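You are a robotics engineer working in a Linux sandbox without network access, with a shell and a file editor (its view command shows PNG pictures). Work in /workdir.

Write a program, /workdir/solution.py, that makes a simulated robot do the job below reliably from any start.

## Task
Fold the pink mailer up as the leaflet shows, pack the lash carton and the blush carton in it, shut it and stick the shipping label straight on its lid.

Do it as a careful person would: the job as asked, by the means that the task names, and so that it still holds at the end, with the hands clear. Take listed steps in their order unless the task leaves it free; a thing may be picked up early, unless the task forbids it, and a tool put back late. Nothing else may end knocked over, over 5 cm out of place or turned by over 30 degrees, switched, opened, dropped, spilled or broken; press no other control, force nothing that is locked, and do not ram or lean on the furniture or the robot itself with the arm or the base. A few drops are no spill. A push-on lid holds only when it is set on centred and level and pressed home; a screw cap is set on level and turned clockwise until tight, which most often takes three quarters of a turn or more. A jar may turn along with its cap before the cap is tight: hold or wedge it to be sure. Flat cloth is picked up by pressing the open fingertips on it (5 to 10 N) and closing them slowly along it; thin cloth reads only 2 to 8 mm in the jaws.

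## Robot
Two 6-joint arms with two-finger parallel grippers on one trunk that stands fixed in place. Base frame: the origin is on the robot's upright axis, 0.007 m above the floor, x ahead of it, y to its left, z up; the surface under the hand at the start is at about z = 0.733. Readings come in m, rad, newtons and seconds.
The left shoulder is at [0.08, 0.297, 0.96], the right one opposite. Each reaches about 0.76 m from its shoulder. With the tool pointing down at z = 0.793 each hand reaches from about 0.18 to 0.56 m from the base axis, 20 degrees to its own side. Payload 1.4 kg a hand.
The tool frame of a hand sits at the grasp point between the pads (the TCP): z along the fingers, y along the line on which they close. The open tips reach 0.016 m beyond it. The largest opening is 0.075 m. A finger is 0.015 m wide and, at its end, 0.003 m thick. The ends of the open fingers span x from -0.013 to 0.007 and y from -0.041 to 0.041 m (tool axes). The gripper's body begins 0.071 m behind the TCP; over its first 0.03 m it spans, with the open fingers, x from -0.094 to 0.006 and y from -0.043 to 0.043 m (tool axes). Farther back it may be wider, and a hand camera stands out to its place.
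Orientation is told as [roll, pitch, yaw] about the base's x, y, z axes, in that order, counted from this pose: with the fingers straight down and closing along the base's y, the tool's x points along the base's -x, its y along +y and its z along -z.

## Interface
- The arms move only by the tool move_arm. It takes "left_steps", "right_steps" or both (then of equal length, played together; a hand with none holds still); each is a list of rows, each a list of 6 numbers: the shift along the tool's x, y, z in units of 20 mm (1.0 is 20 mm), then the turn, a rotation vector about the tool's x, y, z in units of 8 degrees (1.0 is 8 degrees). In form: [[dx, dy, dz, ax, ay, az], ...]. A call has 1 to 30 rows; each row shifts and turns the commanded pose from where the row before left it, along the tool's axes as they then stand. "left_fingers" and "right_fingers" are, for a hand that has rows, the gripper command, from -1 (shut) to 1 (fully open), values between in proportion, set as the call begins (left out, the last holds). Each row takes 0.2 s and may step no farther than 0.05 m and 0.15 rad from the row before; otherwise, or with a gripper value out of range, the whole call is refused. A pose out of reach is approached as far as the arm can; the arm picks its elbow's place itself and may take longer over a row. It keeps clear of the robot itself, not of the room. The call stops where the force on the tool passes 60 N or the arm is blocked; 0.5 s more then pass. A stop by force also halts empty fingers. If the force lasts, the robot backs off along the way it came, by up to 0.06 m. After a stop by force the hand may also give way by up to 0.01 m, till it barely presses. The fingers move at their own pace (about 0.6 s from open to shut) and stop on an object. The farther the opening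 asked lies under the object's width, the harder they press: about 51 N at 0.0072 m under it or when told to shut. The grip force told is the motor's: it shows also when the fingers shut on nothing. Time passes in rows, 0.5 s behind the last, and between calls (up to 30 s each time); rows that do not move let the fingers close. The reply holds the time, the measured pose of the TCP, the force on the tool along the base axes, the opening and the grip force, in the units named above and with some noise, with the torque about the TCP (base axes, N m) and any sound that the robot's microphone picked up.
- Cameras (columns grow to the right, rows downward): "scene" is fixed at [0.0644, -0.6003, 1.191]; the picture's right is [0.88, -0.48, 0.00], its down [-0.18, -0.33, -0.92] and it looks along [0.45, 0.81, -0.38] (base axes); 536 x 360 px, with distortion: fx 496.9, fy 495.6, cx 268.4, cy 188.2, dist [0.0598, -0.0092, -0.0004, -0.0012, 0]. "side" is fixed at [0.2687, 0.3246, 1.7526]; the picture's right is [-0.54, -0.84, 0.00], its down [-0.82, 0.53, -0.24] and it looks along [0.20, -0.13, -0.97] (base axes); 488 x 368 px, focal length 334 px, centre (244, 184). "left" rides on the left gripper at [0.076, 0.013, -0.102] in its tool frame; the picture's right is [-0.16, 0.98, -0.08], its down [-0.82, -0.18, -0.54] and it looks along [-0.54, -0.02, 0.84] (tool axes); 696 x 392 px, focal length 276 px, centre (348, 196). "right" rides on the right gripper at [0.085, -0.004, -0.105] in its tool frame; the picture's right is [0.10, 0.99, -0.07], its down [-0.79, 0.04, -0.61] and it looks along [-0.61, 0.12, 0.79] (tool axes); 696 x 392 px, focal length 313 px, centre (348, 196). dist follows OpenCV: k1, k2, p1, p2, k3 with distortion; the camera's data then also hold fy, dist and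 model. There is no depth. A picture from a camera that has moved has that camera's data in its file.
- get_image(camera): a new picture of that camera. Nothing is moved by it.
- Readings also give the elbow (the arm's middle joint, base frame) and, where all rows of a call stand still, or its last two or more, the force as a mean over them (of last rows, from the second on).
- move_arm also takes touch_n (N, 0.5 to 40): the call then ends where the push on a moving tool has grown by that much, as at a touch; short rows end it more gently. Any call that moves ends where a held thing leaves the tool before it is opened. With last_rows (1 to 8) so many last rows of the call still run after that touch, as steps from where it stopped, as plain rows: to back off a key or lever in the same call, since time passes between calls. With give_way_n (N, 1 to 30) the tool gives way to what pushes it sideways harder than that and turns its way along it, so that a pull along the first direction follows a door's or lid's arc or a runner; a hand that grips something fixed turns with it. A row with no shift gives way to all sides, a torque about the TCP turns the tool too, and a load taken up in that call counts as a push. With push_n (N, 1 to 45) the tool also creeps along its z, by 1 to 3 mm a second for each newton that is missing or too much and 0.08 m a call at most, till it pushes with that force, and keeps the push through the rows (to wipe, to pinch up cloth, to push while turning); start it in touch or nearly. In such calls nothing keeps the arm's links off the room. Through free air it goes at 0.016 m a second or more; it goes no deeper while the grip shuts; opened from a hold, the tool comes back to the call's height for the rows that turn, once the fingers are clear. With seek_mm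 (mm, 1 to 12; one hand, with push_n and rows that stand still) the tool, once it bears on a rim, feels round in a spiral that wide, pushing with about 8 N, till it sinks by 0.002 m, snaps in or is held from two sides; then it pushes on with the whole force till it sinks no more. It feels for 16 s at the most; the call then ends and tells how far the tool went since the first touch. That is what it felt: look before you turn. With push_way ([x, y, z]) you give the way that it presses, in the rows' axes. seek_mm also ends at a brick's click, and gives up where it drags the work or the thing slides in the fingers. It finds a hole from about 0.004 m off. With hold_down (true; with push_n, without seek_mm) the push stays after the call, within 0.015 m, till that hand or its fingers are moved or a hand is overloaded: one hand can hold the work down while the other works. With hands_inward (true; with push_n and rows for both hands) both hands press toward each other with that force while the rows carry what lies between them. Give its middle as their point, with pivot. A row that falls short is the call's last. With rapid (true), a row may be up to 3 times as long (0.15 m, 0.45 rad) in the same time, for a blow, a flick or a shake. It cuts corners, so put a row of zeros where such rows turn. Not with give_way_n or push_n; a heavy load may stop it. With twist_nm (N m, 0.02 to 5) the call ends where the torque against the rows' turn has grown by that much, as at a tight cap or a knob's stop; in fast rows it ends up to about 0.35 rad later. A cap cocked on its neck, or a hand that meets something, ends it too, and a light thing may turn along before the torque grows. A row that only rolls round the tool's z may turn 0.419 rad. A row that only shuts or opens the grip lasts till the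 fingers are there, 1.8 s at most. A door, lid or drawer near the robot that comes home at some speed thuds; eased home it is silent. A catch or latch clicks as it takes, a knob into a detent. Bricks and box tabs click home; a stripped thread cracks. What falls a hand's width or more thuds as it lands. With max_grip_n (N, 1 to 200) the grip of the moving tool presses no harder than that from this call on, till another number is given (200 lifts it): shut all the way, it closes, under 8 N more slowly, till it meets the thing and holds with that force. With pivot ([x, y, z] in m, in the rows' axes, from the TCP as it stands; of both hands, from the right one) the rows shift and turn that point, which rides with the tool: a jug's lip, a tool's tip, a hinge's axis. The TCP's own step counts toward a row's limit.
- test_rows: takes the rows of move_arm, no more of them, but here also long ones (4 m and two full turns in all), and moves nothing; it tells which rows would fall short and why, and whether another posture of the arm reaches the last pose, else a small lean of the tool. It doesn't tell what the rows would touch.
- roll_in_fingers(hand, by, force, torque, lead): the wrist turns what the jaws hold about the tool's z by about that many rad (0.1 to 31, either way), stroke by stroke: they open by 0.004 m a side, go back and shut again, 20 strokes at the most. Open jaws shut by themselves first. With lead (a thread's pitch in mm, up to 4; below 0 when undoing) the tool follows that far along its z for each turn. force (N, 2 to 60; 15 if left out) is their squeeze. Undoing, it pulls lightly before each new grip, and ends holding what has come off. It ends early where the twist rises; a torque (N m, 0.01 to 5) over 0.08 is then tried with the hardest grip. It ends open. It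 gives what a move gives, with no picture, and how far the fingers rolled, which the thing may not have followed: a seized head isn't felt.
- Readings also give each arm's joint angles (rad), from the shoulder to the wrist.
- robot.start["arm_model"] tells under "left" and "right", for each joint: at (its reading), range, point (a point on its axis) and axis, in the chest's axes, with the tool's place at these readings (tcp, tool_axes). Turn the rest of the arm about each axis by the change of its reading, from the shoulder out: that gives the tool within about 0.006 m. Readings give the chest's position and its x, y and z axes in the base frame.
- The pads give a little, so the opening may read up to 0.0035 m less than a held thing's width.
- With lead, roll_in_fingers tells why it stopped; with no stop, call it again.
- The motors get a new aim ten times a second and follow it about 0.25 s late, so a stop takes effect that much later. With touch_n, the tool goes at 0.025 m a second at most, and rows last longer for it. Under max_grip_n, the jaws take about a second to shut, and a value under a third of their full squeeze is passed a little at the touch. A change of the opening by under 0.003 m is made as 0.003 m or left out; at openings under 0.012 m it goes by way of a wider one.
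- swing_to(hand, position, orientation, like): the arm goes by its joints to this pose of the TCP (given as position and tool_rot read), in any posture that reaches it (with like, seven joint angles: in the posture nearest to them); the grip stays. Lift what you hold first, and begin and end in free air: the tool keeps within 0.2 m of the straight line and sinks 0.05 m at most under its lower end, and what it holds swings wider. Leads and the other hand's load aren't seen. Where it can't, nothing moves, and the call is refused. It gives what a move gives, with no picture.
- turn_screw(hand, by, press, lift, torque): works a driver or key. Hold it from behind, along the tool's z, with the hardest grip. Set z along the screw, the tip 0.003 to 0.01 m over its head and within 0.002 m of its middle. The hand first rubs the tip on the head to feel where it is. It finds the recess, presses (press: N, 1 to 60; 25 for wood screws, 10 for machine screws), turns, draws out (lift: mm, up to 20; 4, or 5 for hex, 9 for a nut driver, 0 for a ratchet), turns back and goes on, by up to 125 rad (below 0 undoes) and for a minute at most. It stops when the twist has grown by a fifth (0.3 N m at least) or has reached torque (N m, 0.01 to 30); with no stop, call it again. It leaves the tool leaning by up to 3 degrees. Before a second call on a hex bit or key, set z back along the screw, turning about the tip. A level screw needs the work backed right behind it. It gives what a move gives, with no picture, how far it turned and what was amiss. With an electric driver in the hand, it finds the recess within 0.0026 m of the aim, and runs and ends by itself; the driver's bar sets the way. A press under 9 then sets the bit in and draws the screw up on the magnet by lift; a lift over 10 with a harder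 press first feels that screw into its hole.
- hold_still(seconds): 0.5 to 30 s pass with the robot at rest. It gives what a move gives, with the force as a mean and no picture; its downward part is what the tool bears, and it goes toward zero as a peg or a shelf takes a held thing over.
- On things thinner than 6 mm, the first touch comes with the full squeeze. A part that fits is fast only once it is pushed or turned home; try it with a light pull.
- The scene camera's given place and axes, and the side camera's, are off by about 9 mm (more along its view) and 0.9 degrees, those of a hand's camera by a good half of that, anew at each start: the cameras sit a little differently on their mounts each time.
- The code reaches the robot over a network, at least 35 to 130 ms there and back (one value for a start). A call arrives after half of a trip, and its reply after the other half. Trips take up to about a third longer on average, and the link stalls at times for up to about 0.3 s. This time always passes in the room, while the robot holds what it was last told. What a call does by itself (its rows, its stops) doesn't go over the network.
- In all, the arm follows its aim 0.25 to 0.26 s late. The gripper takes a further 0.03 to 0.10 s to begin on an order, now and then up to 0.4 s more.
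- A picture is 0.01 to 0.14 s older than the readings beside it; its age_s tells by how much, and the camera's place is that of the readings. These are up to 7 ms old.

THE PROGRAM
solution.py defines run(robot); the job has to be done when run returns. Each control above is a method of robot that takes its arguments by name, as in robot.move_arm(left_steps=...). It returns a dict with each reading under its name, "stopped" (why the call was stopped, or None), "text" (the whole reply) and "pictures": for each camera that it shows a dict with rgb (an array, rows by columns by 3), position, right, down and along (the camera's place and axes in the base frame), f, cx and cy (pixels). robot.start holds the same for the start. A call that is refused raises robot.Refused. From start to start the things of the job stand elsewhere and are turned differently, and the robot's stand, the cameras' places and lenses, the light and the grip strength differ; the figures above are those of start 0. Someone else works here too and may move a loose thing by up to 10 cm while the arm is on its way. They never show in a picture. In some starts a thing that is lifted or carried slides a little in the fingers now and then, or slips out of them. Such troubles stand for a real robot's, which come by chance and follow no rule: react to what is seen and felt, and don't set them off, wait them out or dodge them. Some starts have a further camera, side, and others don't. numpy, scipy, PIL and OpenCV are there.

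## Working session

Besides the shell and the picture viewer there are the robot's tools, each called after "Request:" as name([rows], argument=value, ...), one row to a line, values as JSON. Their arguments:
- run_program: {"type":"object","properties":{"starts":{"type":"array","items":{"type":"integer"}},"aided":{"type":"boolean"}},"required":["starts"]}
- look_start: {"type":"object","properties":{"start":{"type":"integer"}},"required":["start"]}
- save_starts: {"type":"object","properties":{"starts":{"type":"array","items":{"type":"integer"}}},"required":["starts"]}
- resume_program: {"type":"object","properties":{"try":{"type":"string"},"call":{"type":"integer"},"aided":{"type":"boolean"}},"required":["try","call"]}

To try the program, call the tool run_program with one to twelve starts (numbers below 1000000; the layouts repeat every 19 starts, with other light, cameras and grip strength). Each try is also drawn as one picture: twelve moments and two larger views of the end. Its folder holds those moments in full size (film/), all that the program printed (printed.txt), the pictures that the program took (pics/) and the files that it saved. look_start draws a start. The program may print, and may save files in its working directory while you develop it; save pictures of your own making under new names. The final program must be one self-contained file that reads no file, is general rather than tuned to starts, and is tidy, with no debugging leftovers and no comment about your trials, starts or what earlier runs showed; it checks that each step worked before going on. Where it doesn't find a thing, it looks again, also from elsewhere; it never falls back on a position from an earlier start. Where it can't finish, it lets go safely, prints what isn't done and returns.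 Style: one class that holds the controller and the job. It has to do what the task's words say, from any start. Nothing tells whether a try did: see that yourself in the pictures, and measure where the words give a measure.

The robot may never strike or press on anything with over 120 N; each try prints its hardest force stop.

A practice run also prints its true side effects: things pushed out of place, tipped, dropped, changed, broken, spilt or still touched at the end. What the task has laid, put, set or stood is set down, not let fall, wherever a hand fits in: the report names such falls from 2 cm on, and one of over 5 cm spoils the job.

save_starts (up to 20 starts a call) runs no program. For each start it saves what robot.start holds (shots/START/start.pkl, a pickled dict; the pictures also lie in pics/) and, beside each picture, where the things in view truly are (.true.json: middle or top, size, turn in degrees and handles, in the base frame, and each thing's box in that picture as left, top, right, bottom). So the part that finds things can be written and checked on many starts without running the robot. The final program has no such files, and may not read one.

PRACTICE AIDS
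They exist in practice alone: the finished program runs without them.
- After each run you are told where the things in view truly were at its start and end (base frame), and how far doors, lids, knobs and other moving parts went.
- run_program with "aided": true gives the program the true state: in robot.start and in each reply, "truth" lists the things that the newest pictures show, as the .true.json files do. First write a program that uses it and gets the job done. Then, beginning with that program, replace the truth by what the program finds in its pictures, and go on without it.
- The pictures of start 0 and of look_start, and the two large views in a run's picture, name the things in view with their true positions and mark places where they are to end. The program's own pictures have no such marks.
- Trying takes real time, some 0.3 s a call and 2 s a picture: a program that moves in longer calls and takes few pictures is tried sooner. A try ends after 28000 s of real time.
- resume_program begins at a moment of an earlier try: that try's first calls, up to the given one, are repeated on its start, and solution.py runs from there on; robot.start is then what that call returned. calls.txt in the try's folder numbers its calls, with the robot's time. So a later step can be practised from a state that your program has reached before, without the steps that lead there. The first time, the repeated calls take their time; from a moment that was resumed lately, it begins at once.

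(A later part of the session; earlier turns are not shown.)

Request:
resume_program(try="008_start9", call=23, aided=true)

```text
start 9: the program ran to its end; ended at 68 s after 36 calls; force stops 0; side effects: order box is still touched; picture: runs/009_start9/film.png
truly, at the start (base frame, m): pink mailer middle [0.439, 0.037, 0.74], turned -90.0 degrees; lash carton middle [0.579, 0.375, 0.748], turned 176.0 degrees; pink mailer inside top [0.443, 0.037, 0.742], turned -90.0 degrees; blush carton middle [0.628, 0.262, 0.748], turned -131.0 degrees; shipping label middle [0.562, -0.211, 0.814], turned -124.0 degrees; pink mailer right front ear middle [0.353, -0.083, 0.74], turned to -0.0 degrees (shut 90.0, open 0.0); pink mailer right outer wall middle [0.44, -0.093, 0.74], turned to -0.0 degrees (shut 90.0, open 0.0); pink mailer right wall top middle [0.44, -0.128, 0.74], turned to 0.0 degrees (shut 90.0, open 0.0); pink mailer right inner wall middle [0.44, -0.162, 0.74], turned to 0.0 degrees (shut 90.0, open 0.0); pink mailer front wall middle [0.352, 0.037, 0.74], turned to 0.0 degrees (shut 90.0, open 0.0); pink mailer right back ear middle [0.526, -0.083, 0.74], turned to 0.0 degrees (shut 90.0, open 0.0); pink mailer back wall middle [0.528, 0.037, 0.74], turned to -0.0 degrees (shut 90.0, open 0.0); pink mailer left front ear middle [0.353, 0.157, 0.74], turned to -0.0 degrees (shut 90.0, open 0.0); label feeder middle [0.596, -0.234, 0.776], turned -124.0 degrees; pink mailer left outer wall middle [0.439, 0.167, 0.74], turned to -0.0 degrees (shut 90.0, open 0.0); pink mailer right lid wing middle [0.614, -0.073, 0.74], turned to 0.0 degrees (shut 90.0, open 0.0)
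truly, at the end (base frame, m): pink mailer middle [0.436, 0.036, 0.74], turned -90.0 degrees; lash carton middle [0.579, 0.375, 0.748], turned 176.0 degrees; pink mailer inside top [0.44, 0.036, 0.742], turned -90.0 degrees; blush carton middle [0.628, 0.262, 0.748], turned -131.0 degrees; shipping label middle [0.562, -0.211, 0.814], turned -124.0 degrees; pink mailer left outer wall middle [0.436, 0.166, 0.74], turned to 0.0 degrees (shut 90.0, open 0.0); pink mailer left back ear middle [0.522, 0.157, 0.741], turned to 0.0 degrees (shut 90.0, open 0.0); pink mailer front wall middle [0.349, 0.036, 0.741], turned to 0.0 degrees (shut 90.0, open 0.0); pink mailer left wall top middle [0.435, 0.201, 0.741], turned to -0.0 degrees (shut 90.0, open 0.0); pink mailer right front ear middle [0.35, -0.084, 0.741], turned to 0.0 degrees (shut 90.0, open 0.0); pink mailer right outer wall middle [0.437, -0.094, 0.741], turned to -0.0 degrees (shut 90.0, open 0.0); pink mailer back wall middle [0.525, 0.037, 0.74], turned to 0.0 degrees (shut 90.0, open 0.0); pink mailer left front ear middle [0.349, 0.156, 0.741], turned to -0.0 degrees (shut 90.0, open 0.0); pink mailer left inner wall middle [0.435, 0.235, 0.741], turned to -0.0 degrees (shut 90.0, open 0.0); pink mailer right wall top middle [0.437, -0.129, 0.741], turned to 0.0 degrees (shut 90.0, open 0.0); pink mailer right back ear middle [0.524, -0.083, 0.741], turned to 0.0 degrees (shut 90.0, open 0.0)
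truly, parts that move: pink mailer right front ear turns from 90 (shut) to 0 (open) degrees: -0 at the start, -0 to -0 on the way, 0 at the end; pink mailer right outer wall turns from 90 (shut) to 0 (open) degrees: -0 at the start, -0 to -0 on the way, -0 at the end; pink mailer right wall top turns from 90 (shut) to 0 (open) degrees: 0 at the start, 0 to 0 on the way, 0 at the end; pink mailer right inner wall turns from 90 (shut) to 0 (open) degrees: 0 at the start, 0 to 0 on the way, -0 at the end; pink mailer front wall turns from 90 (shut) to 0 (open) degrees: 0 at the start, 0 to 0 on the way, 0 at the end; pink mailer right back ear turns from 90 (shut) to 0 (open) degrees: 0 at the start, 0 to 0 on the way, 0 at the end; pink mailer back wall turns from 90 (shut) to 0 (open) degrees: -0 at the start, -0 to -0 on the way, 0 at the end; pink mailer left front ear turns from 90 (shut) to 0 (open) degrees: -0 at the start, -0 to -0 on the way, -0 at the end
```

```bash
cd /workdir && ./last.sh
```

```text
## runs/009_start9
resumed /workdir/runs/008_start9/state_23_cal.pkl
[25 29.7] l[-70 20 10] F[1 1 0] w0.0 box[0 0 0] -0 
[26 30.7] l[-70 19 6] F[-2 -5 9] w0.0 box[0 0 0] -0 
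[27 32.1] drag l[-69 12 6] F[0 4 5] w0.0 box[ 1 -3 0] -0 
[28 33.1] hold l[-71 19 4] F[-3 -3 18] w0.0 box[-0 0 0] -1 
[30 37.7] r[ 45 -145 10] F[-0 -1 0] w0.0 box[-0 0 0] -1 
[31 38.9] r[ 45 -143 -18] F[ 1 -1 1] w0.0 box[-0 0 0] -1 
[33 40.1] r[ 50 -132 -19] F[-1 -4 4] w0.0 box[-0 0 0] -1 
[34 40.9] r[ 50 -131 -18] F[ 0 -4 0] w0.0 box[-0 0 0] -1 
[35 41.8] r[ 50 -131 -16] F[-3 -3 -5] w0.0 box[-0 0 0] -1 
[37 42.7] 10 r[ 52 -131 -12] F[ 3 -7 -3] w0.0 box[-0 0 0] -1 
[38 43.5] 20 r[ 53 -130 -6] F[-4 -1 -7] w0.0 box[-0 0 0] -1 
[39 44.3] 30 r[ 55 -130 -0] F[-1 -3 -4] w0.0 box[-0 0 0] -1 
[41 45.2] 35 r[ 55 -130  2] F[-0 -3 -3] w0.0 box[-0 0 0] -1 
[42 46.1] 40 r[ 56 -130  4] F[-2 -4 -8] w0.0 box[-0 0 0] -1 
[43 46.9] 45 r[ 51 -101 24] F[ 0 -1 -1] w0.0 box[-0 0 0] -1 
[44 49.2] back r[ 46 -102 12] F[0 0 2] w0.0 box[-0 0 0] -1 
[45 50.2] 43 r[ 48 -96 26] F[-0 -0 -0] w0.0 box[-0 0 0] -1 
[46 51.0] 57 r[ 48 -86 35] F[ 1 -1 -1] w0.0 box[-0 0 0] -1 
[47 51.8] 70 r[ 48 -75 42] F[ 1 -1 -0] w0.0 box[-0 0 0] -1 
[48 54.0] back r[ 46 -103 12] F[ 0 0 -0] w0.0 box[-0 0 0] -1 
[49 55.2] 50 r[ 48 -90 32] F[ 0 -1 -1] w0.0 box[-0 0 0] -1 
[50 56.2] 70 r[ 47 -75 42] F[ 4 -3 0] w0.0 box[-0 0 0] -1 
[51 57.2] 90 r[ 46 -57 47] F[ 4 -3 -0] w0.0 box[-0 0 0] -1 
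[52 59.4] back r[ 46 -102 13] F[ 0 -1 1] w0.0 box[-0 0 0] -1 
[53 60.6] 57 r[ 49 -85 36] F[ 1 -1 -2] w0.0 box[-0 0 0] -1 
[54 61.6] 83 r[ 46 -62 49] F[ 2 -1 0] w0.0 box[-0 0 0] -1 
[55 62.6] 110 r[ 47 -40 45] F[-1 1 1] w0.0 box[-0 0 0] -1 
[56 64.8] back r[ 46 -102 14] F[-0 0 0] w0.0 box[-0 0 0] -1 
[57 66.2] 63 r[ 48 -81 38] F[ 0 -0 0] w0.0 box[-0 0 0] -1 
[58 67.4] 97 r[ 46 -51 48] F[ 3 -3 1] w0.0 box[-0 0 0] -1 
   ! 59 68.4 ['right hand out of reach, approached as far as the arm can: row 2 (row 2: the arm would meet the other arm; short by 0.005 m and 0.0 rad)']
ceback (most recent call last):
  File "solution.py", line 546, in run
    try: experiment(j,tag)
         ~~~~~~~~~~^^^^^^^
  File "solution.py", line 586, in experiment
    for a in np.linspace(30,a1,4)[1:]: go(arc(a,48),tag=round(a))
                                       ~~^^^^^^^^^^^^^^^^^^^^^^^^
  File "solution.py", line 579, in go
    def go(*ps,tag=''): j.move(right=list(ps),speed=60); status(j,tag,'right')
                        ~~~~~~^^^^^^^^^^^^^^^^^^^^^^^^^
  File "solution.py", line 306, in move
    self.send(stops, {hand + "_fingers": width / 37.5 - 1 for hand, width in (fingers or {}).items()})
    ~~~~~~~~~^^^^^^^^^^^^^^^^^^^^^^^^^^^^^^^^^^^^^^^^^^^^^^^^^^^^^^^^^^^^^^^^^^^^^^^^^^^^^^^^^^^^^^^^^
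  File "solution.py", line 326, in send
    raise RuntimeError(f"a move fell short ({self.reading['stopped'] or 'out of reach'})")
RuntimeError: a move fell short (out of reach)

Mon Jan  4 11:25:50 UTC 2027
```

```bash
cd /workdir && cat > dev/e6.py <<'E'
def experiment(j,tag):
    B=j.box; P=lambda p,R,F=(0,0,0):spot(j.box,p,R,F)
    now=lambda n:j.robot.T['pink mailer '+n]['now']
    RL=aimed((.6,0,-1),(0,1,0))
    j.move(left=[P((-80,20,60),RL),P((-80,20,10),RL)]); j.settle('left'); status(j,'',"left")
    j.move(left=[P((-80,20,3),RL),P((-80,20,3),RL,(0,0,-15))]); status(j,'',"left")
    RR=aimed((0,.2,-1),(1,0,0))
    def arc(a,r=63,f=0,dz=0,fz=0): a=a*DEG; return P((45,-56.5-r*np.cos(a),r*np.sin(a)+dz),RR,(0,f*np.cos(a),-f*np.sin(a)-fz))
    def go(*ps,tag=''): j.move(right=list(ps),speed=60); status(j,tag,'right')
    j.move(right=[P((45,-126,100),RR),P((45,-126,10),RR)]); j.settle('right'); status(j,'',"right")
    a0=0
    for a1 in [30,45,60]:
        if a0>10: break
        go(arc(a0,70,0,10),arc(a0,70,0,0,2)); go(arc(a0,65,0,0,1),arc(a0,65,6,0,1),tag='in')
        for a in np.linspace(a0,a1,4)[1:]: go(arc(a-3,65,5),arc(a,65,5),tag=round(a))
        go(arc(a1,80),tag='free'); a0=now('front wall')
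    j.look('scene');j.look('right')
    for a1 in [60,90,110,130]:
        if a0<5: break
        go(arc(a0,80),arc(max(3,a0-25),75),arc(max(3,a0-25),50))
        go(*[arc(a,50) for a in np.linspace(max(3,a0-10),a1,8)],tag=a1)
        go(*[arc(a,50) for a in np.linspace(a1,a1/2-10,4)],tag='back')
        go(arc(a1/2-10,80),tag='free'); a0=now('front wall')
    j.note(j.robot.hold_still(seconds=5)); status(j)
E
./build.sh dev/e6.py
```

```text
(no output)
```

Request:
resume_program(try="008_start9", call=23, aided=true)

```text
start 9: the program ran to its end; ended at 25 s after 0 calls; force stops 0; side effects: none; picture: runs/010_start9/film.png
truly, at the start (base frame, m): pink mailer middle [0.439, 0.037, 0.74], turned -90.0 degrees; lash carton middle [0.579, 0.375, 0.748], turned 176.0 degrees; pink mailer inside top [0.443, 0.037, 0.742], turned -90.0 degrees; blush carton middle [0.628, 0.262, 0.748], turned -131.0 degrees; shipping label middle [0.562, -0.211, 0.814], turned -124.0 degrees; pink mailer right front ear middle [0.353, -0.083, 0.74], turned to -0.0 degrees (shut 90.0, open 0.0); pink mailer right outer wall middle [0.44, -0.093, 0.74], turned to -0.0 degrees (shut 90.0, open 0.0); pink mailer right wall top middle [0.44, -0.128, 0.74], turned to 0.0 degrees (shut 90.0, open 0.0); pink mailer right inner wall middle [0.44, -0.162, 0.74], turned to 0.0 degrees (shut 90.0, open 0.0); pink mailer front wall middle [0.352, 0.037, 0.74], turned to 0.0 degrees (shut 90.0, open 0.0); pink mailer right back ear middle [0.526, -0.083, 0.74], turned to 0.0 degrees (shut 90.0, open 0.0); pink mailer back wall middle [0.528, 0.037, 0.74], turned to -0.0 degrees (shut 90.0, open 0.0); pink mailer left front ear middle [0.353, 0.157, 0.74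], turned to -0.0 degrees (shut 90.0, open 0.0); label feeder middle [0.596, -0.234, 0.776], turned -124.0 degrees; pink mailer left outer wall middle [0.439, 0.167, 0.74], turned to -0.0 degrees (shut 90.0, open 0.0); pink mailer right lid wing middle [0.614, -0.073, 0.74], turned to 0.0 degrees (shut 90.0, open 0.0)
truly, at the end (base frame, m): pink mailer middle [0.439, 0.037, 0.74], turned -90.0 degrees; lash carton middle [0.579, 0.375, 0.748], turned 176.0 degrees; pink mailer inside top [0.443, 0.037, 0.742], turned -90.0 degrees; blush carton middle [0.628, 0.262, 0.748], turned -131.0 degrees; shipping label middle [0.562, -0.211, 0.814], turned -124.0 degrees; pink mailer left front ear middle [0.353, 0.157, 0.74], turned to -0.0 degrees (shut 90.0, open 0.0); pink mailer left wall top middle [0.439, 0.202, 0.74], turned to 0.0 degrees (shut 90.0, open 0.0); pink mailer left inner wall middle [0.439, 0.236, 0.74], turned to 0.0 degrees (shut 90.0, open 0.0); pink mailer right inner wall middle [0.44, -0.162, 0.74], turned to 0.0 degrees (shut 90.0, open 0.0); pink mailer left outer wall middle [0.439, 0.167, 0.74], turned to -0.0 degrees (shut 90.0, open 0.0); pink mailer right front ear middle [0.353, -0.083, 0.74], turned to -0.0 degrees (shut 90.0, open 0.0); pink mailer right wall top middle [0.44, -0.128, 0.74], turned to 0.0 degrees (shut 90.0, open 0.0); pink mailer right outer wall middle [0.44, -0.093, 0.74], turned to -0.0 degrees (shut 90.0, open 0.0); pink mailer front wall middle [0.352, 0.037, 0.74], turned to 0.0 degrees (shut 90.0, open 0.0); pink mailer left back ear middle [0.526, 0.157, 0.74], turned to 0.0 degrees (shut 90.0, open 0.0); pink mailer right back ear middle [0.526, -0.083, 0.74], turned to 0.0 degrees (shut 90.0, open 0.0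)
truly, parts that move: pink mailer right front ear turns from 90 (shut) to 0 (open) degrees: -0 at the start, -0 to -0 on the way, -0 at the end; pink mailer right outer wall turns from 90 (shut) to 0 (open) degrees: -0 at the start, -0 to -0 on the way, -0 at the end; pink mailer right wall top turns from 90 (shut) to 0 (open) degrees: 0 at the start, 0 to 0 on the way, 0 at the end; pink mailer right inner wall turns from 90 (shut) to 0 (open) degrees: 0 at the start, 0 to 0 on the way, 0 at the end; pink mailer front wall turns from 90 (shut) to 0 (open) degrees: 0 at the start, 0 to 0 on the way, 0 at the end; pink mailer right back ear turns from 90 (shut) to 0 (open) degrees: 0 at the start, 0 to 0 on the way, 0 at the end; pink mailer back wall turns from 90 (shut) to 0 (open) degrees: -0 at the start, -0 to -0 on the way, -0 at the end; pink mailer left front ear turns from 90 (shut) to 0 (open) degrees: -0 at the start, -0 to -0 on the way, -0 at the end
```

```bash
cd /workdir && ./last.sh
```

```text
## runs/010_start9
resumed /workdir/runs/008_start9/state_23_cal.pkl
Traceback (most recent call last):
  File "solution.py", line 546, in run
    try: experiment(j,tag)
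         ~~~~~~~~~~^^^^^^^
  File "solution.py", line 570, in experiment
    j.move(left=[P((-80,20,60),RL),P((-80,20,10),RL)]); j.settle('left'); status(j,'',"left")
    ~~~~~~^^^^^^^^^^^^^^^^^^^^^^^^^^^^^^^^^^^^^^^^^^^^
  File "solution.py", line 303, in move
    stops[hand] += [self.command(hand, between(start, tip, i / count), load + (push - load) * i / count)
                    ~~~~~~~~~~~~^^^^^^^^^^^^^^^^^^^^^^^^^^^^^^^^^^^^^^^^^^^^^^^^^^^^^^^^^^^^^^^^^^^^^^^^
  File "solution.py", line 286, in command
    raise RuntimeError(f"the {hand} hand can't reach {tip[:3, 3].round()}")
RuntimeError: the left hand can't reach [428. 133. 816.]

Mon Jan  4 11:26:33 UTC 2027
```

```bash
cd /workdir && cat > dry.py <<'E'
"""dry run of solution.py from a kept state with an ideal robot: python3 dry.py runs/X/state_N_tag.pkl"""
import sys,pickle,numpy as np,os,importlib.util,traceback
sp=importlib.util.spec_from_file_location('S','solution.py'); S=importlib.util.module_from_spec(sp); sp.loader.exec_module(S)
f=sys.argv[1]; n,tag,d=pickle.load(open(f,'rb')); L=pickle.load(open(os.path.dirname(f)+'/log.pkl','rb'))
class Fake:
    Refused=Exception
    def __init__(s): s.start=dict(d['reading']); s.aim=dict(d['aim']); s.r=dict(s.start)
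    def move_arm(s,**k):
        for h in S.SIDE:
            for row in k.get(h+'_steps',[]): s.aim[h]=s.aim[h]@S.nudge(np.array(row)*([20]*3+[8*S.DEG]*3))
            s.r[h+'_position']=s.aim[h][:3,3]/1e3; s.r[h+'_tool_rot']=S.Rotation.from_matrix(s.aim[h][:3,:3]@S.DOWN).as_euler('xyz')
            if h+'_fingers' in k: s.r[h+'_gripper_width']=max(.002,(k[h+'_fingers']+1)*.0375)
        s.r['text']=''; return dict(s.r)
    def hold_still(s,**k): return dict(s.r)
    def get_image(s,camera): return dict(text='',pictures={camera:L[0][2]['pictures'].get(camera) if L[0][2].get('pictures') else dict(rgb=np.zeros((9,9,3),np.uint8))})
R=S.Rec(Fake())
for e in L: R.T.update({t['name']:t for t in e[2].get('truth') or []})
j=S.MailerJob.__new__(S.MailerJob); j.__dict__.update(d); j.robot=R; R.job=j; R.n=n
if len(sys.argv)<3: S.status=lambda *a:None
try: S.experiment(j,tag); print('dry ok',R.n)
except Exception: print(traceback.format_exc()[-1500:])
E
sed -i 's/RL=aimed((.6,0,-1),(0,1,0))/RL=aimed((.6,0,-1),(0,-1,0))/' dev/e6.py; ./build.sh dev/e6.py; python3 dry.py runs/008_start9/state_23_cal.pkl
```

```text
   ! 24 25.4 ['']
   ! 25 25.4 ['']
   ! 26 25.4 ['']
   ! 27 25.4 ['']
   ! 28 25.4 ['']
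   ! 29 25.4 ['']
   ! 30 25.4 ['']
   ! 31 25.4 ['']
   ! 32 25.4 ['']
   ! 33 25.4 ['']
   ! 34 25.4 ['']
   ! 35 25.4 ['']
   ! 36 25.4 ['']
   ! 37 25.4 ['']
   ! 38 25.4 ['']
   ! 39 25.4 ['']
   ! 40 25.4 ['']
   ! 41 25.4 ['']
   ! 42 25.4 ['']
   ! 43 25.4 ['']
   ! 44 25.4 ['']
   ! 45 None ['']
   ! 46 None ['']
   ! 47 25.4 ['']
dry ok 47
```

Request:
resume_program(try="008_start9", call=23, aided=true)

```text
start 9: the program ran to its end; ended at 61 s after 26 calls; force stops 0; side effects: order box is still touched; picture: runs/011_start9/film.png
truly, at the start (base frame, m): pink mailer middle [0.439, 0.037, 0.74], turned -90.0 degrees; lash carton middle [0.579, 0.375, 0.748], turned 176.0 degrees; pink mailer inside top [0.443, 0.037, 0.742], turned -90.0 degrees; blush carton middle [0.628, 0.262, 0.748], turned -131.0 degrees; shipping label middle [0.562, -0.211, 0.814], turned -124.0 degrees; pink mailer right front ear middle [0.353, -0.083, 0.74], turned to -0.0 degrees (shut 90.0, open 0.0); pink mailer right outer wall middle [0.44, -0.093, 0.74], turned to -0.0 degrees (shut 90.0, open 0.0); pink mailer right wall top middle [0.44, -0.128, 0.74], turned to 0.0 degrees (shut 90.0, open 0.0); pink mailer right inner wall middle [0.44, -0.162, 0.74], turned to 0.0 degrees (shut 90.0, open 0.0); pink mailer front wall middle [0.352, 0.037, 0.74], turned to 0.0 degrees (shut 90.0, open 0.0); pink mailer right back ear middle [0.526, -0.083, 0.74], turned to 0.0 degrees (shut 90.0, open 0.0); pink mailer back wall middle [0.528, 0.037, 0.74], turned to -0.0 degrees (shut 90.0, open 0.0); pink mailer left front ear middle [0.353, 0.157, 0.74], turned to -0.0 degrees (shut 90.0, open 0.0); label feeder middle [0.596, -0.234, 0.776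], turned -124.0 degrees; pink mailer left outer wall middle [0.439, 0.167, 0.74], turned to -0.0 degrees (shut 90.0, open 0.0); pink mailer right lid wing middle [0.614, -0.073, 0.74], turned to 0.0 degrees (shut 90.0, open 0.0)
truly, at the end (base frame, m): pink mailer middle [0.446, 0.035, 0.74], turned -86.0 degrees; lash carton middle [0.579, 0.375, 0.748], turned 176.0 degrees; pink mailer inside top [0.45, 0.035, 0.742], turned -86.0 degrees; blush carton middle [0.628, 0.262, 0.748], turned -131.0 degrees; shipping label middle [0.562, -0.211, 0.814], turned -124.0 degrees; pink mailer left outer wall middle [0.437, 0.165, 0.741], turned to 0.0 degrees (shut 90.0, open 0.0); pink mailer left back ear middle [0.524, 0.16, 0.741], turned to 0.0 degrees (shut 90.0, open 0.0); pink mailer left wall top middle [0.435, 0.2, 0.741], turned to -0.0 degrees (shut 90.0, open 0.0); pink mailer front wall middle [0.358, 0.029, 0.741], turned to 0.0 degrees (shut 90.0, open 0.0); pink mailer right front ear middle [0.367, -0.09, 0.741], turned to 0.0 degrees (shut 90.0, open 0.0); pink mailer left front ear middle [0.351, 0.149, 0.741], turned to 0.0 degrees (shut 90.0, open 0.0); pink mailer left inner wall middle [0.433, 0.234, 0.741], turned to -0.0 degrees (shut 90.0, open 0.0); pink mailer back wall middle [0.534, 0.041, 0.74], turned to 0.0 degrees (shut 90.0, open 0.0); pink mailer right outer wall middle [0.454, -0.095, 0.741], turned to -0.0 degrees (shut 90.0, open 0.0); pink mailer left lid wing middle [0.613, 0.156, 0.741], turned to 0.0 degrees (shut 90.0, open 0.0); pink mailer right wall top middle [0.456, -0.13, 0.74], turned to 0.0 degrees (shut 90.0, open 0.0)
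truly, parts that move: pink mailer right front ear turns from 90 (shut) to 0 (open) degrees: -0 at the start, -0 to -0 on the way, 0 at the end; pink mailer right outer wall turns from 90 (shut) to 0 (open) degrees: -0 at the start, -0 to -0 on the way, -0 at the end; pink mailer right wall top turns from 90 (shut) to 0 (open) degrees: 0 at the start, 0 to 0 on the way, 0 at the end; pink mailer right inner wall turns from 90 (shut) to 0 (open) degrees: 0 at the start, 0 to 0 on the way, -0 at the end; pink mailer front wall turns from 90 (shut) to 0 (open) degrees: 0 at the start, 0 to 0.6 on the way, 0 at the end; pink mailer right back ear turns from 90 (shut) to 0 (open) degrees: 0 at the start, 0 to 0 on the way, 0 at the end; pink mailer back wall turns from 90 (shut) to 0 (open) degrees: -0 at the start, -0 to -0 on the way, 0 at the end; pink mailer left front ear turns from 90 (shut) to 0 (open) degrees: -0 at the start, -0 to -0 on the way, 0 at the end
```

```bash
cd /workdir && ./last.sh
```

```text
## runs/011_start9
resumed /workdir/runs/008_start9/state_23_cal.pkl
[25 28.3] l[-80 20 11] F[0 0 0] w0.0 box[0 0 0] -0 
[26 29.7] l[-82 18 0] F[-1 0 14] w0.0 box[0 0 0] -0 
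[28 34.4] r[ 45 -126 11] F[-1 -1 2] w0.0 box[0 0 0] -0 
[29 35.4] r[ 48 -127  3] F[ 3 -2 7] w0.0 box[0 0 0] -0 
[30 36.6] in r[ 52 -115  4] F[ 4 -5 2] w0.0 box[1 5 0] 2 
[31 37.6] 10 r[ 52 -115  7] F[-1 -1 -1] w0.0 box[1 5 0] 2 
[32 38.6] 20 r[ 49 -106 19] F[ 2 -1 0] w0.0 box[1 5 0] 2 
[33 39.6] 30 r[ 50 -103 26] F[ 1 1 -1] w0.0 box[1 5 0] 2 
[34 40.6] free r[ 47 -123 35] F[-2 1 -2] w0.0 box[1 5 0] 2 
[35 42.1] r[ 48 -125  3] F[ 4 -4 8] w0.0 box[1 5 0] 2 
[36 43.3] in r[ 50 -112  5] F[-1 -2 0] w0.0 box[2 6 1] 3 
[37 44.5] 15 r[ 49 -107 15] F[ 1 -1 -2] w0.0 box[2 7 0] 4 
[38 45.7] 30 r[ 51 -102 26] F[-1 -0 -0] w0.0 box[2 7 0] 4 
[39 46.9] 45 r[ 52 -95 36] F[ 0 -1 -1] w0.0 box[2 7 0] 4 
[40 48.0] free r[ 47 -110 52] F[-3 1 -1] w0.0 box[2 7 0] 4 
[41 49.7] r[ 47 -126  3] F[ 1 -0 9] w0.0 box[2 7 0] 4 
[42 50.9] in r[ 47 -100  7] F[ 3 -2 1] w0.0 box[2 7 0] 4 
[43 52.1] 20 r[ 49 -103 20] F[-3 2 -2] w0.0 box[2 7 0] 4 
[44 53.4] 40 r[ 52 -97 34] F[-0 -1 -0] w0.0 box[2 7 0] 4 
[45 54.5] 60 r[ 52 -88 46] F[ 2 -1 0] w0.0 box[2 7 0] 4 
[46 55.5] free r[ 49 -95 63] F[-4 3 -1] w0.0 box[2 7 0] 4 
[49 61.3] box[2 7 0] 4 
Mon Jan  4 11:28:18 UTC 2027
```

```bash
cd /workdir && sed -i "s/if not l.startswith(('left_'/if l and not l.startswith(('left_'/" dev/devlib.py && cat > dev/e6.py <<'E'
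def experiment(j,tag):
    B=j.box; P=lambda p,R,F=(0,0,0):spot(j.box,p,R,F)
    now=lambda n:j.robot.T['pink mailer '+n]['now']
    RL=aimed((.6,0,-1),(0,-1,0))
    j.move(left=[P((0,40,60),RL),P((0,40,10),RL)]); j.settle('left'); status(j,'',"left")
    j.move(left=[P((0,40,3),RL),P((0,40,3),RL,(0,0,-6))]); status(j,'',"left")
    for y in (20,0,-15,-25,-35):
        j.move(left=[P((0,y,3),RL,(0,0,-6))],speed=40); status(j,'drag',"left")
        if (invert(j.box)@j.gauge@true_box(j.robot.T))[1,3]<-40: break
    j.box=j.gauge@true_box(j.robot.T)
    p=carry(invert(j.box),j.tip('left')[:3,3]); p[2]=3
    j.move(left=[P(p,RL),P(p+[0,0,20],RL),P((-80,0,20),RL),P((-80,0,3),RL),P((-80,0,3),RL,(0,0,-15))]); status(j,'hold',"left")
    j.box=j.gauge@true_box(j.robot.T); keep(j,'edge')
    RR=aimed((-.2,.36,-1),(1,0,0))
    def arc(a,r=63,f=0,dz=0): a=a*DEG; return P((45,-56.5-r*np.cos(a),r*np.sin(a)+dz),RR,(0,f*np.cos(a),-f*np.sin(a)))
    def go(*ps,tag=''): j.move(right=list(ps),speed=60); status(j,tag,'right')
    j.move(right=[P((45,-145,100),RR),P((45,-145,10),RR)]); j.settle('right'); status(j,'',"right")
    go(arc(0,85,0,-22)); j.look('right'); go(arc(0,62,0,-22)); go(arc(0,56,0,-16)); go(arc(0,52,0,-6));
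    j.look('scene')
    for a in (5,15,30): go(arc(a,48),tag=a)
    j.look('scene')
    for a1 in (45,70,90,110,130):
        for a in np.linspace(30,a1,3)[1:]: go(arc(a-15,48),arc(a,48),tag=round(a))
        go(*[arc(a,48) for a in np.linspace(a1,10,8)],tag='back')
    j.look('scene')
    j.note(j.robot.hold_still(seconds=5)); status(j)
    j.note(j.robot.hold_still(seconds=10)); status(j)
E
./build.sh dev/e6.py;  python3 dry.py runs/008_start9/state_23_cal.pkl
```

```text
== state 31 edge
dry ok 60
```

Request:
resume_program(try="008_start9", call=23, aided=true)

```text
start 9: the program ran to its end; ended at 93 s after 40 calls; force stops 0; side effects: order box is still touched; order box front is still touched; picture: runs/012_start9/film.png
truly, at the start (base frame, m): pink mailer middle [0.439, 0.037, 0.74], turned -90.0 degrees; lash carton middle [0.579, 0.375, 0.748], turned 176.0 degrees; pink mailer inside top [0.443, 0.037, 0.742], turned -90.0 degrees; blush carton middle [0.628, 0.262, 0.748], turned -131.0 degrees; shipping label middle [0.562, -0.211, 0.814], turned -124.0 degrees; pink mailer right front ear middle [0.353, -0.083, 0.74], turned to -0.0 degrees (shut 90.0, open 0.0); pink mailer right outer wall middle [0.44, -0.093, 0.74], turned to -0.0 degrees (shut 90.0, open 0.0); pink mailer right wall top middle [0.44, -0.128, 0.74], turned to 0.0 degrees (shut 90.0, open 0.0); pink mailer right inner wall middle [0.44, -0.162, 0.74], turned to 0.0 degrees (shut 90.0, open 0.0); pink mailer front wall middle [0.352, 0.037, 0.74], turned to 0.0 degrees (shut 90.0, open 0.0); pink mailer right back ear middle [0.526, -0.083, 0.74], turned to 0.0 degrees (shut 90.0, open 0.0); pink mailer back wall middle [0.528, 0.037, 0.74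], turned to -0.0 degrees (shut 90.0, open 0.0); pink mailer left front ear middle [0.353, 0.157, 0.74], turned to -0.0 degrees (shut 90.0, open 0.0); label feeder middle [0.596, -0.234, 0.776], turned -124.0 degrees; pink mailer left outer wall middle [0.439, 0.167, 0.74], turned to -0.0 degrees (shut 90.0, open 0.0); pink mailer right lid wing middle [0.614, -0.073, 0.74], turned to 0.0 degrees (shut 90.0, open 0.0)
truly, at the end (base frame, m): pink mailer middle [0.404, 0.03, 0.74], turned -85.0 degrees; lash carton middle [0.579, 0.375, 0.748], turned 176.0 degrees; pink mailer inside top [0.408, 0.03, 0.742], turned -85.0 degrees; blush carton middle [0.628, 0.262, 0.748], turned -131.0 degrees; shipping label middle [0.562, -0.211, 0.814], turned -124.0 degrees; pink mailer left outer wall middle [0.394, 0.159, 0.741], turned to 0.6 degrees (shut 90.0, open 0.0); pink mailer front wall middle [0.317, 0.023, 0.74], turned to -0.0 degrees (shut 90.0, open 0.0); pink mailer left wall top middle [0.391, 0.194, 0.741], turned to 0.0 degrees (shut 90.0, open 0.0); pink mailer right front ear middle [0.327, -0.097, 0.741], turned to 0.0 degrees (shut 90.0, open 0.0); pink mailer left front ear middle [0.308, 0.142, 0.741], turned to 1.4 degrees (shut 90.0, open 0.0); pink mailer left back ear middle [0.481, 0.156, 0.741], turned to 1.3 degrees (shut 90.0, open 0.0); pink mailer left inner wall middle [0.388, 0.228, 0.742], turned to 0.0 degrees (shut 90.0, open 0.0); pink mailer back wall middle [0.492, 0.037, 0.741], turned to 0.0 degrees (shut 90.0, open 0.0); pink mailer right outer wall middle [0.415, -0.1, 0.741], turned to 0.1 degrees (shut 90.0, open 0.0); pink mailer right wall top middle [0.417, -0.135, 0.741], turned to -0.1 degrees (shut 90.0, open 0.0);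 pink mailer left lid wing middle [0.57, 0.153, 0.741], turned to 1.4 degrees (shut 90.0, open 0.0)
truly, parts that move: pink mailer right front ear turns from 90 (shut) to 0 (open) degrees: -0 at the start, -0 to -0 on the way, 0 at the end; pink mailer right outer wall turns from 90 (shut) to 0 (open) degrees: -0 at the start, -0 to 0.1 on the way, 0.1 at the end; pink mailer right wall top turns from 90 (shut) to 0 (open) degrees: 0 at the start, -0.1 to 0 on the way, -0.1 at the end; pink mailer right inner wall turns from 90 (shut) to 0 (open) degrees: 0 at the start, 0 to 0 on the way, 0 at the end; pink mailer front wall turns from 90 (shut) to 0 (open) degrees: 0 at the start, 0 to 7.8 on the way, -0 at the end; pink mailer right back ear turns from 90 (shut) to 0 (open) degrees: 0 at the start, 0 to 0 on the way, 0 at the end; pink mailer back wall turns from 90 (shut) to 0 (open) degrees: -0 at the start, -0 to -0 on the way, 0 at the end; pink mailer left front ear turns from 90 (shut) to 0 (open) degrees: -0 at the start, -0 to 1.6 on the way, 1.4 at the end
```

```bash
cd /workdir && ./last.sh
```

```text
## runs/012_start9
resumed /workdir/runs/008_start9/state_23_cal.pkl
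[27 30.3] l[ 1 39 9] F[-0 -1 -0] w0.0 box[0 0 0] -0 
[28 31.3] l[ 0 39 3] F[-1 -1 8] w0.0 box[0 0 0] -0 
[29 32.5] drag l[ 1 36 4] F[-1 5 5] w0.0 box[ 1 -1 0] -0 
[30 33.7] drag l[ 2 18 5] F[1 5 5] w0.0 box[ 3 -18 0] 1 
[31 34.7] drag l[2 4 5] F[1 4 4] w0.0 box[ 4 -31 0] 1 
[32 35.7] drag l[ 4 -6 5] F[1 5 6] w0.0 box[ 5 -41 0] 1 
[33 38.1] hold l[-79 -3 2] F[ 0 2 15] w0.0 box[ 1 -0 0] 0 
== state 33 edge
[35 42.9] r[ 45 -145 10] F[-0 0 1] w0.0 box[0 0 0] -0 
[36 44.0] r[ 46 -143 -22] F[-1 -1 1] w0.0 box[0 0 0] -0 
[38 45.1] r[ 46 -120 -23] F[ 2 -1 1] w0.0 box[0 0 0] -0 
[39 45.9] r[ 48 -118 -22] F[ 0 -2 -3] w0.0 box[0 0 0] -0 
[40 46.7] r[ 50 -118 -16] F[-2 -1 -3] w0.0 box[0 0 1] 0 fw=4
[42 47.7] 5 r[ 53 -116 -8] F[ 0 -2 -3] w0.0 box[0 2 1] 1 fw=6
[43 48.5] 15 r[ 54 -116  1] F[-1 -1 -3] w0.0 box[0 2 1] 1 fw=6
[44 49.5] 30 r[ 56 -115  9] F[-1 -2 -3] w0.0 box[1 4 2] 2 tilt1 fw=7 lbe=1 low=1
[46 50.8] 38 r[ 58 -113 14] F[ 4 -3 -3] w0.0 box[1 5 3] 3 tilt2 fw=8 lbe=2 lfe=1 llw=1 low=2
[47 52.0] 45 r[ 59 -111 16] F[ 2 -2 -3] w0.0 box[2 6 4] 3 tilt2 fw=8 lbe=2 lfe=2 llw=2 low=2
[48 54.2] back r[ 45 -105  8] F[0 1 1] w0.0 box[1 6 0] 4 lbe=1 lfe=1 llw=1
[49 55.6] 50 r[ 48 -91 31] F[ 2 -1 -4] w0.0 box[1 6 0] 4 lbe=1 lfe=1 llw=1
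[50 56.8] 70 r[ 47 -75 41] F[ 1 -1 -1] w0.0 box[1 6 0] 4 lbe=1 lfe=1 llw=1
[51 59.0] back r[ 46 -104  9] F[0 1 1] w0.0 box[1 6 0] 4 lbe=1 lfe=1 llw=1
[52 60.6] 60 r[ 48 -84 36] F[-0 -0 -0] w0.0 box[1 6 0] 4 lbe=1 lfe=1 llw=1
[53 62.0] 90 r[ 46 -57 48] F[ 1 -1 0] w0.0 box[1 6 0] 4 lbe=1 lfe=1 llw=1
[54 64.2] back r[ 46 -104  8] F[1 0 2] w0.0 box[1 6 0] 4 lbe=1 lfe=1 llw=1
[55 66.0] 70 r[ 48 -76 41] F[ 4 -1 0] w0.0 box[1 6 0] 4 lbe=1 lfe=1 llw=1
[56 67.4] 110 r[ 45 -41 44] F[ 0 -0 1] w0.0 box[1 6 0] 4 lbe=1 lfe=1
[57 69.6] back r[ 48 -104  9] F[-1 -0 2] w0.0 box[1 6 0] 4 lbe=1 lfe=1 llw=1
[58 71.4] 80 r[ 48 -68 46] F[ 1 -2 -1] w0.0 box[1 6 0] 4 lbe=1 lfe=1 llw=1
[59 73.0] 130 r[ 48 -29 36] F[-0 -1 2] w0.0 box[1 6 0] 4 lbe=1 lfe=1
[60 76.6] back r[ 46 -104  8] F[ 2 -1 2] w0.0 box[1 6 0] 4 lbe=1 lfe=1 llw=1
[62 82.2] box[1 6 0] 4 lbe=1 lfe=1 llw=1
[63 92.8] box[1 6 0] 4 lbe=1 lfe=1 llw=1
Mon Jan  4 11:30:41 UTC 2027
```

```bash
cd /workdir && cat > dev/e6.py <<'E'
def experiment(j,tag):
    B=j.box; P=lambda p,R,F=(0,0,0):spot(j.box,p,R,F)
    now=lambda n:j.robot.T['pink mailer '+n]['now']
    RL=aimed((.7,0,-1),(0,-1,0))
    j.move(left=[P((-80,0,3),RL),P((-80,0,20),RL),P((-25,-5,20),RL),P((-25,-5,3),RL),P((-25,-5,3),RL,(0,0,-22))]); status(j,'hold',"left")
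    RR=aimed((-.35,.85,-1),(1,0,0))
    def arc(a,r=63,f=0,dz=0): a=a*DEG; return P((45,-56.5-r*np.cos(a),r*np.sin(a)+dz),RR,(0,f*np.sin(a),f*np.cos(a)))
    def go(*ps,tag=''): j.move(right=list(ps),speed=60); status(j,tag,'right')
    j.move(right=[P((45,-105,100),RR),P((45,-130,20),RR)]); status(j,'',"right")
    go(arc(0,75,0,-16)); go(arc(0,55,0,-20)); go(arc(0,50,0,-10));
    j.look('scene')
    for a in (0,10,20,30): go(arc(a,47,2),tag=a)
    j.look('scene')
    a0=30
    for a1 in (30,50,70,90,110):
        for a in np.linspace(a0,a1,3)[1:]: go(arc(a-15,47,2),arc(a,47,2),tag=round(a))
        go(arc(a1-15,47),tag='back'); go(arc(a1-30,50),tag='back'); a0=a1-30
        while a0>0 and now('front wall')<a0+20: a0-=15; go(arc(a0,50),tag='back')
    j.look('scene')
    j.note(j.robot.hold_still(seconds=5)); status(j)
    j.note(j.robot.hold_still(seconds=10)); status(j)
E
./build.sh dev/e6.py;  python3 dry.py runs/012_start9/state_33_edge.pkl
```

```text
dry ok 82
```

Request:
resume_program(try="012_start9", call=33, aided=true)

```text
start 9: the program ran to its end; ended at 45 s after 2 calls; force stops 0; side effects: order box is still touched; picture: runs/013_start9/film.png
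truly, at the start (base frame, m): pink mailer middle [0.439, 0.037, 0.74], turned -90.0 degrees; lash carton middle [0.579, 0.375, 0.748], turned 176.0 degrees; pink mailer inside top [0.443, 0.037, 0.742], turned -90.0 degrees; blush carton middle [0.628, 0.262, 0.748], turned -131.0 degrees; shipping label middle [0.562, -0.211, 0.814], turned -124.0 degrees; pink mailer right front ear middle [0.353, -0.083, 0.74], turned to -0.0 degrees (shut 90.0, open 0.0); pink mailer right outer wall middle [0.44, -0.093, 0.74], turned to -0.0 degrees (shut 90.0, open 0.0); pink mailer right wall top middle [0.44, -0.128, 0.74], turned to 0.0 degrees (shut 90.0, open 0.0); pink mailer right inner wall middle [0.44, -0.162, 0.74], turned to 0.0 degrees (shut 90.0, open 0.0); pink mailer front wall middle [0.352, 0.037, 0.74], turned to 0.0 degrees (shut 90.0, open 0.0); pink mailer right back ear middle [0.526, -0.083, 0.74], turned to 0.0 degrees (shut 90.0, open 0.0); pink mailer back wall middle [0.528, 0.037, 0.74], turned to -0.0 degrees (shut 90.0, open 0.0); pink mailer left front ear middle [0.353, 0.157, 0.74], turned to -0.0 degrees (shut 90.0, open 0.0); label feeder middle [0.596, -0.234, 0.776], turned -124.0 degrees; pink mailer left outer wall middle [0.439, 0.167, 0.74], turned to -0.0 degrees (shut 90.0, open 0.0); pink mailer right lid wing middle [0.614, -0.073, 0.74], turned to 0.0 degrees (shut 90.0, open 0.0)
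truly, at the end (base frame, m): pink mailer middle [0.398, 0.03, 0.74], turned -89.0 degrees; lash carton middle [0.579, 0.375, 0.748], turned 176.0 degrees; pink mailer inside top [0.402, 0.03, 0.742], turned -89.0 degrees; blush carton middle [0.628, 0.262, 0.748], turned -131.0 degrees; shipping label middle [0.562, -0.211, 0.814], turned -124.0 degrees; pink mailer front wall middle [0.311, 0.028, 0.741], turned to 0.0 degrees (shut 90.0, open 0.0); pink mailer left outer wall middle [0.396, 0.16, 0.741], turned to 0.0 degrees (shut 90.0, open 0.0); pink mailer right front ear middle [0.314, -0.092, 0.741], turned to 0.0 degrees (shut 90.0, open 0.0); pink mailer back wall middle [0.487, 0.032, 0.74], turned to -0.0 degrees (shut 90.0, open 0.0); pink mailer left front ear middle [0.309, 0.148, 0.741], turned to 0.0 degrees (shut 90.0, open 0.0); pink mailer left back ear middle [0.483, 0.152, 0.741], turned to 0.0 degrees (shut 90.0, open 0.0); pink mailer left wall top middle [0.395, 0.195, 0.741], turned to 0.0 degrees (shut 90.0, open 0.0); pink mailer right outer wall middle [0.401, -0.1, 0.741], turned to 0.0 degrees (shut 90.0, open 0.0); pink mailer left inner wall middle [0.395, 0.229, 0.741], turned to -0.0 degrees (shut 90.0, open 0.0); pink mailer right wall top middle [0.402, -0.135, 0.741], turned to 0.0 degrees (shut 90.0, open 0.0); pink mailer right back ear middle [0.487, -0.088, 0.741], turned to 0.0 degrees (shut 90.0, open 0.0)
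truly, parts that move: pink mailer right front ear turns from 90 (shut) to 0 (open) degrees: -0 at the start, -0 to -0 on the way, 0 at the end; pink mailer right outer wall turns from 90 (shut) to 0 (open) degrees: -0 at the start, -0 to -0 on the way, 0 at the end; pink mailer right wall top turns from 90 (shut) to 0 (open) degrees: 0 at the start, 0 to 0 on the way, 0 at the end; pink mailer right inner wall turns from 90 (shut) to 0 (open) degrees: 0 at the start, 0 to 0 on the way, 0 at the end; pink mailer front wall turns from 90 (shut) to 0 (open) degrees: 0 at the start, 0 to 0 on the way, 0 at the end; pink mailer right back ear turns from 90 (shut) to 0 (open) degrees: 0 at the start, 0 to 0 on the way, 0 at the end; pink mailer back wall turns from 90 (shut) to 0 (open) degrees: -0 at the start, -0 to -0 on the way, -0 at the end; pink mailer left front ear turns from 90 (shut) to 0 (open) degrees: -0 at the start, -0 to -0 on the way, 0 at the end
```

```bash
cd /workdir && ./last.sh
```

```text
## runs/013_start9
resumed /workdir/runs/012_start9/state_33_edge.pkl
[34 40.9] hold l[-26 -9 0] F[-3 1 24] w0.0 box[ 1 -0 0] -0 
   ! 35 44.9 ["right hand out of reach, approached as far as the arm can: row 17 (row 17: the arm would meet the robot's body; short by 0.008 m and 0.0 rad)"]
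Traceback (most recent call last):
  File "solution.py", line 546, in run
    try: experiment(j,tag)
         ~~~~~~~~~~^^^^^^^
  File "solution.py", line 574, in experiment
    j.move(right=[P((45,-105,100),RR),P((45,-130,20),RR)]); status(j,'',"right")
    ~~~~~~^^^^^^^^^^^^^^^^^^^^^^^^^^^^^^^^^^^^^^^^^^^^^^^^
  File "solution.py", line 306, in move
    self.send(stops, {hand + "_fingers": width / 37.5 - 1 for hand, width in (fingers or {}).items()})
    ~~~~~~~~~^^^^^^^^^^^^^^^^^^^^^^^^^^^^^^^^^^^^^^^^^^^^^^^^^^^^^^^^^^^^^^^^^^^^^^^^^^^^^^^^^^^^^^^^^
  File "solution.py", line 326, in send
    raise RuntimeError(f"a move fell short ({self.reading['stopped'] or 'out of reach'})")
RuntimeError: a move fell short (out of reach)

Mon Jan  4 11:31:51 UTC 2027
```

```bash
cd /workdir && sed -i 's/RR=aimed((-.35,.85,-1),(1,0,0))/RR=aimed((-.55,.7,-1),(1,-.1,0))/' dev/e6.py && ./build.sh dev/e6.py;  python3 dry.py runs/012_start9/state_33_edge.pkl
```

```text
dry ok 82
```

Request:
resume_program(try="012_start9", call=33, aided=true)

```text
start 9: the program ran to its end; ended at 45 s after 2 calls; force stops 0; side effects: order box is still touched; picture: runs/014_start9/film.png
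truly, at the start (base frame, m): pink mailer middle [0.439, 0.037, 0.74], turned -90.0 degrees; lash carton middle [0.579, 0.375, 0.748], turned 176.0 degrees; pink mailer inside top [0.443, 0.037, 0.742], turned -90.0 degrees; blush carton middle [0.628, 0.262, 0.748], turned -131.0 degrees; shipping label middle [0.562, -0.211, 0.814], turned -124.0 degrees; pink mailer right front ear middle [0.353, -0.083, 0.74], turned to -0.0 degrees (shut 90.0, open 0.0); pink mailer right outer wall middle [0.44, -0.093, 0.74], turned to -0.0 degrees (shut 90.0, open 0.0); pink mailer right wall top middle [0.44, -0.128, 0.74], turned to 0.0 degrees (shut 90.0, open 0.0); pink mailer right inner wall middle [0.44, -0.162, 0.74], turned to 0.0 degrees (shut 90.0, open 0.0); pink mailer front wall middle [0.352, 0.037, 0.74], turned to 0.0 degrees (shut 90.0, open 0.0); pink mailer right back ear middle [0.526, -0.083, 0.74], turned to 0.0 degrees (shut 90.0, open 0.0); pink mailer back wall middle [0.528, 0.037, 0.74], turned to -0.0 degrees (shut 90.0, open 0.0); pink mailer left front ear middle [0.353, 0.157, 0.74], turned to -0.0 degrees (shut 90.0, open 0.0); label feeder middle [0.596, -0.234, 0.776], turned -124.0 degrees; pink mailer left outer wall middle [0.439, 0.167, 0.74], turned to -0.0 degrees (shut 90.0, open 0.0); pink mailer right lid wing middle [0.614, -0.073, 0.74], turned to 0.0 degrees (shut 90.0, open 0.0)
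truly, at the end (base frame, m): pink mailer middle [0.398, 0.03, 0.74], turned -89.0 degrees; lash carton middle [0.579, 0.375, 0.748], turned 176.0 degrees; pink mailer inside top [0.402, 0.03, 0.742], turned -89.0 degrees; blush carton middle [0.628, 0.262, 0.748], turned -131.0 degrees; shipping label middle [0.562, -0.211, 0.814], turned -124.0 degrees; pink mailer front wall middle [0.311, 0.028, 0.741], turned to 0.0 degrees (shut 90.0, open 0.0); pink mailer right front ear middle [0.314, -0.092, 0.741], turned to 0.0 degrees (shut 90.0, open 0.0); pink mailer left outer wall middle [0.396, 0.16, 0.741], turned to 0.0 degrees (shut 90.0, open 0.0); pink mailer back wall middle [0.487, 0.032, 0.74], turned to -0.0 degrees (shut 90.0, open 0.0); pink mailer left front ear middle [0.309, 0.148, 0.741], turned to 0.0 degrees (shut 90.0, open 0.0); pink mailer left back ear middle [0.483, 0.152, 0.741], turned to 0.0 degrees (shut 90.0, open 0.0); pink mailer left wall top middle [0.395, 0.195, 0.741], turned to 0.0 degrees (shut 90.0, open 0.0); pink mailer right outer wall middle [0.401, -0.1, 0.741], turned to 0.0 degrees (shut 90.0, open 0.0); pink mailer left inner wall middle [0.395, 0.229, 0.741], turned to -0.0 degrees (shut 90.0, open 0.0); pink mailer right wall top middle [0.402, -0.135, 0.741], turned to 0.0 degrees (shut 90.0, open 0.0); pink mailer right back ear middle [0.487, -0.088, 0.741], turned to 0.0 degrees (shut 90.0, open 0.0)
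truly, parts that move: pink mailer right front ear turns from 90 (shut) to 0 (open) degrees: -0 at the start, -0 to -0 on the way, 0 at the end; pink mailer right outer wall turns from 90 (shut) to 0 (open) degrees: -0 at the start, -0 to -0 on the way, 0 at the end; pink mailer right wall top turns from 90 (shut) to 0 (open) degrees: 0 at the start, 0 to 0 on the way, 0 at the end; pink mailer right inner wall turns from 90 (shut) to 0 (open) degrees: 0 at the start, 0 to 0 on the way, 0 at the end; pink mailer front wall turns from 90 (shut) to 0 (open) degrees: 0 at the start, 0 to 0 on the way, 0 at the end; pink mailer right back ear turns from 90 (shut) to 0 (open) degrees: 0 at the start, 0 to 0 on the way, 0 at the end; pink mailer back wall turns from 90 (shut) to 0 (open) degrees: -0 at the start, -0 to -0 on the way, -0 at the end; pink mailer left front ear turns from 90 (shut) to 0 (open) degrees: -0 at the start, -0 to -0 on the way, 0 at the end
```

```bash
cd /workdir && ./last.sh
```

```text
## runs/014_start9
resumed /workdir/runs/012_start9/state_33_edge.pkl
[34 40.9] hold l[-26 -9 0] F[-3 1 24] w0.0 box[ 1 -0 0] -0 
   ! 35 45.1 ["right hand out of reach, approached as far as the arm can: row 18 (row 18: the arm would meet the robot's body; short by 0.01 m and 0.0 rad)"]
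Traceback (most recent call last):
  File "solution.py", line 546, in run
    try: experiment(j,tag)
         ~~~~~~~~~~^^^^^^^
  File "solution.py", line 574, in experiment
    j.move(right=[P((45,-105,100),RR),P((45,-130,20),RR)]); status(j,'',"right")
    ~~~~~~^^^^^^^^^^^^^^^^^^^^^^^^^^^^^^^^^^^^^^^^^^^^^^^^
  File "solution.py", line 306, in move
    self.send(stops, {hand + "_fingers": width / 37.5 - 1 for hand, width in (fingers or {}).items()})
    ~~~~~~~~~^^^^^^^^^^^^^^^^^^^^^^^^^^^^^^^^^^^^^^^^^^^^^^^^^^^^^^^^^^^^^^^^^^^^^^^^^^^^^^^^^^^^^^^^^
  File "solution.py", line 326, in send
    raise RuntimeError(f"a move fell short ({self.reading['stopped'] or 'out of reach'})")
RuntimeError: a move fell short (out of reach)

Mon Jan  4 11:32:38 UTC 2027
```

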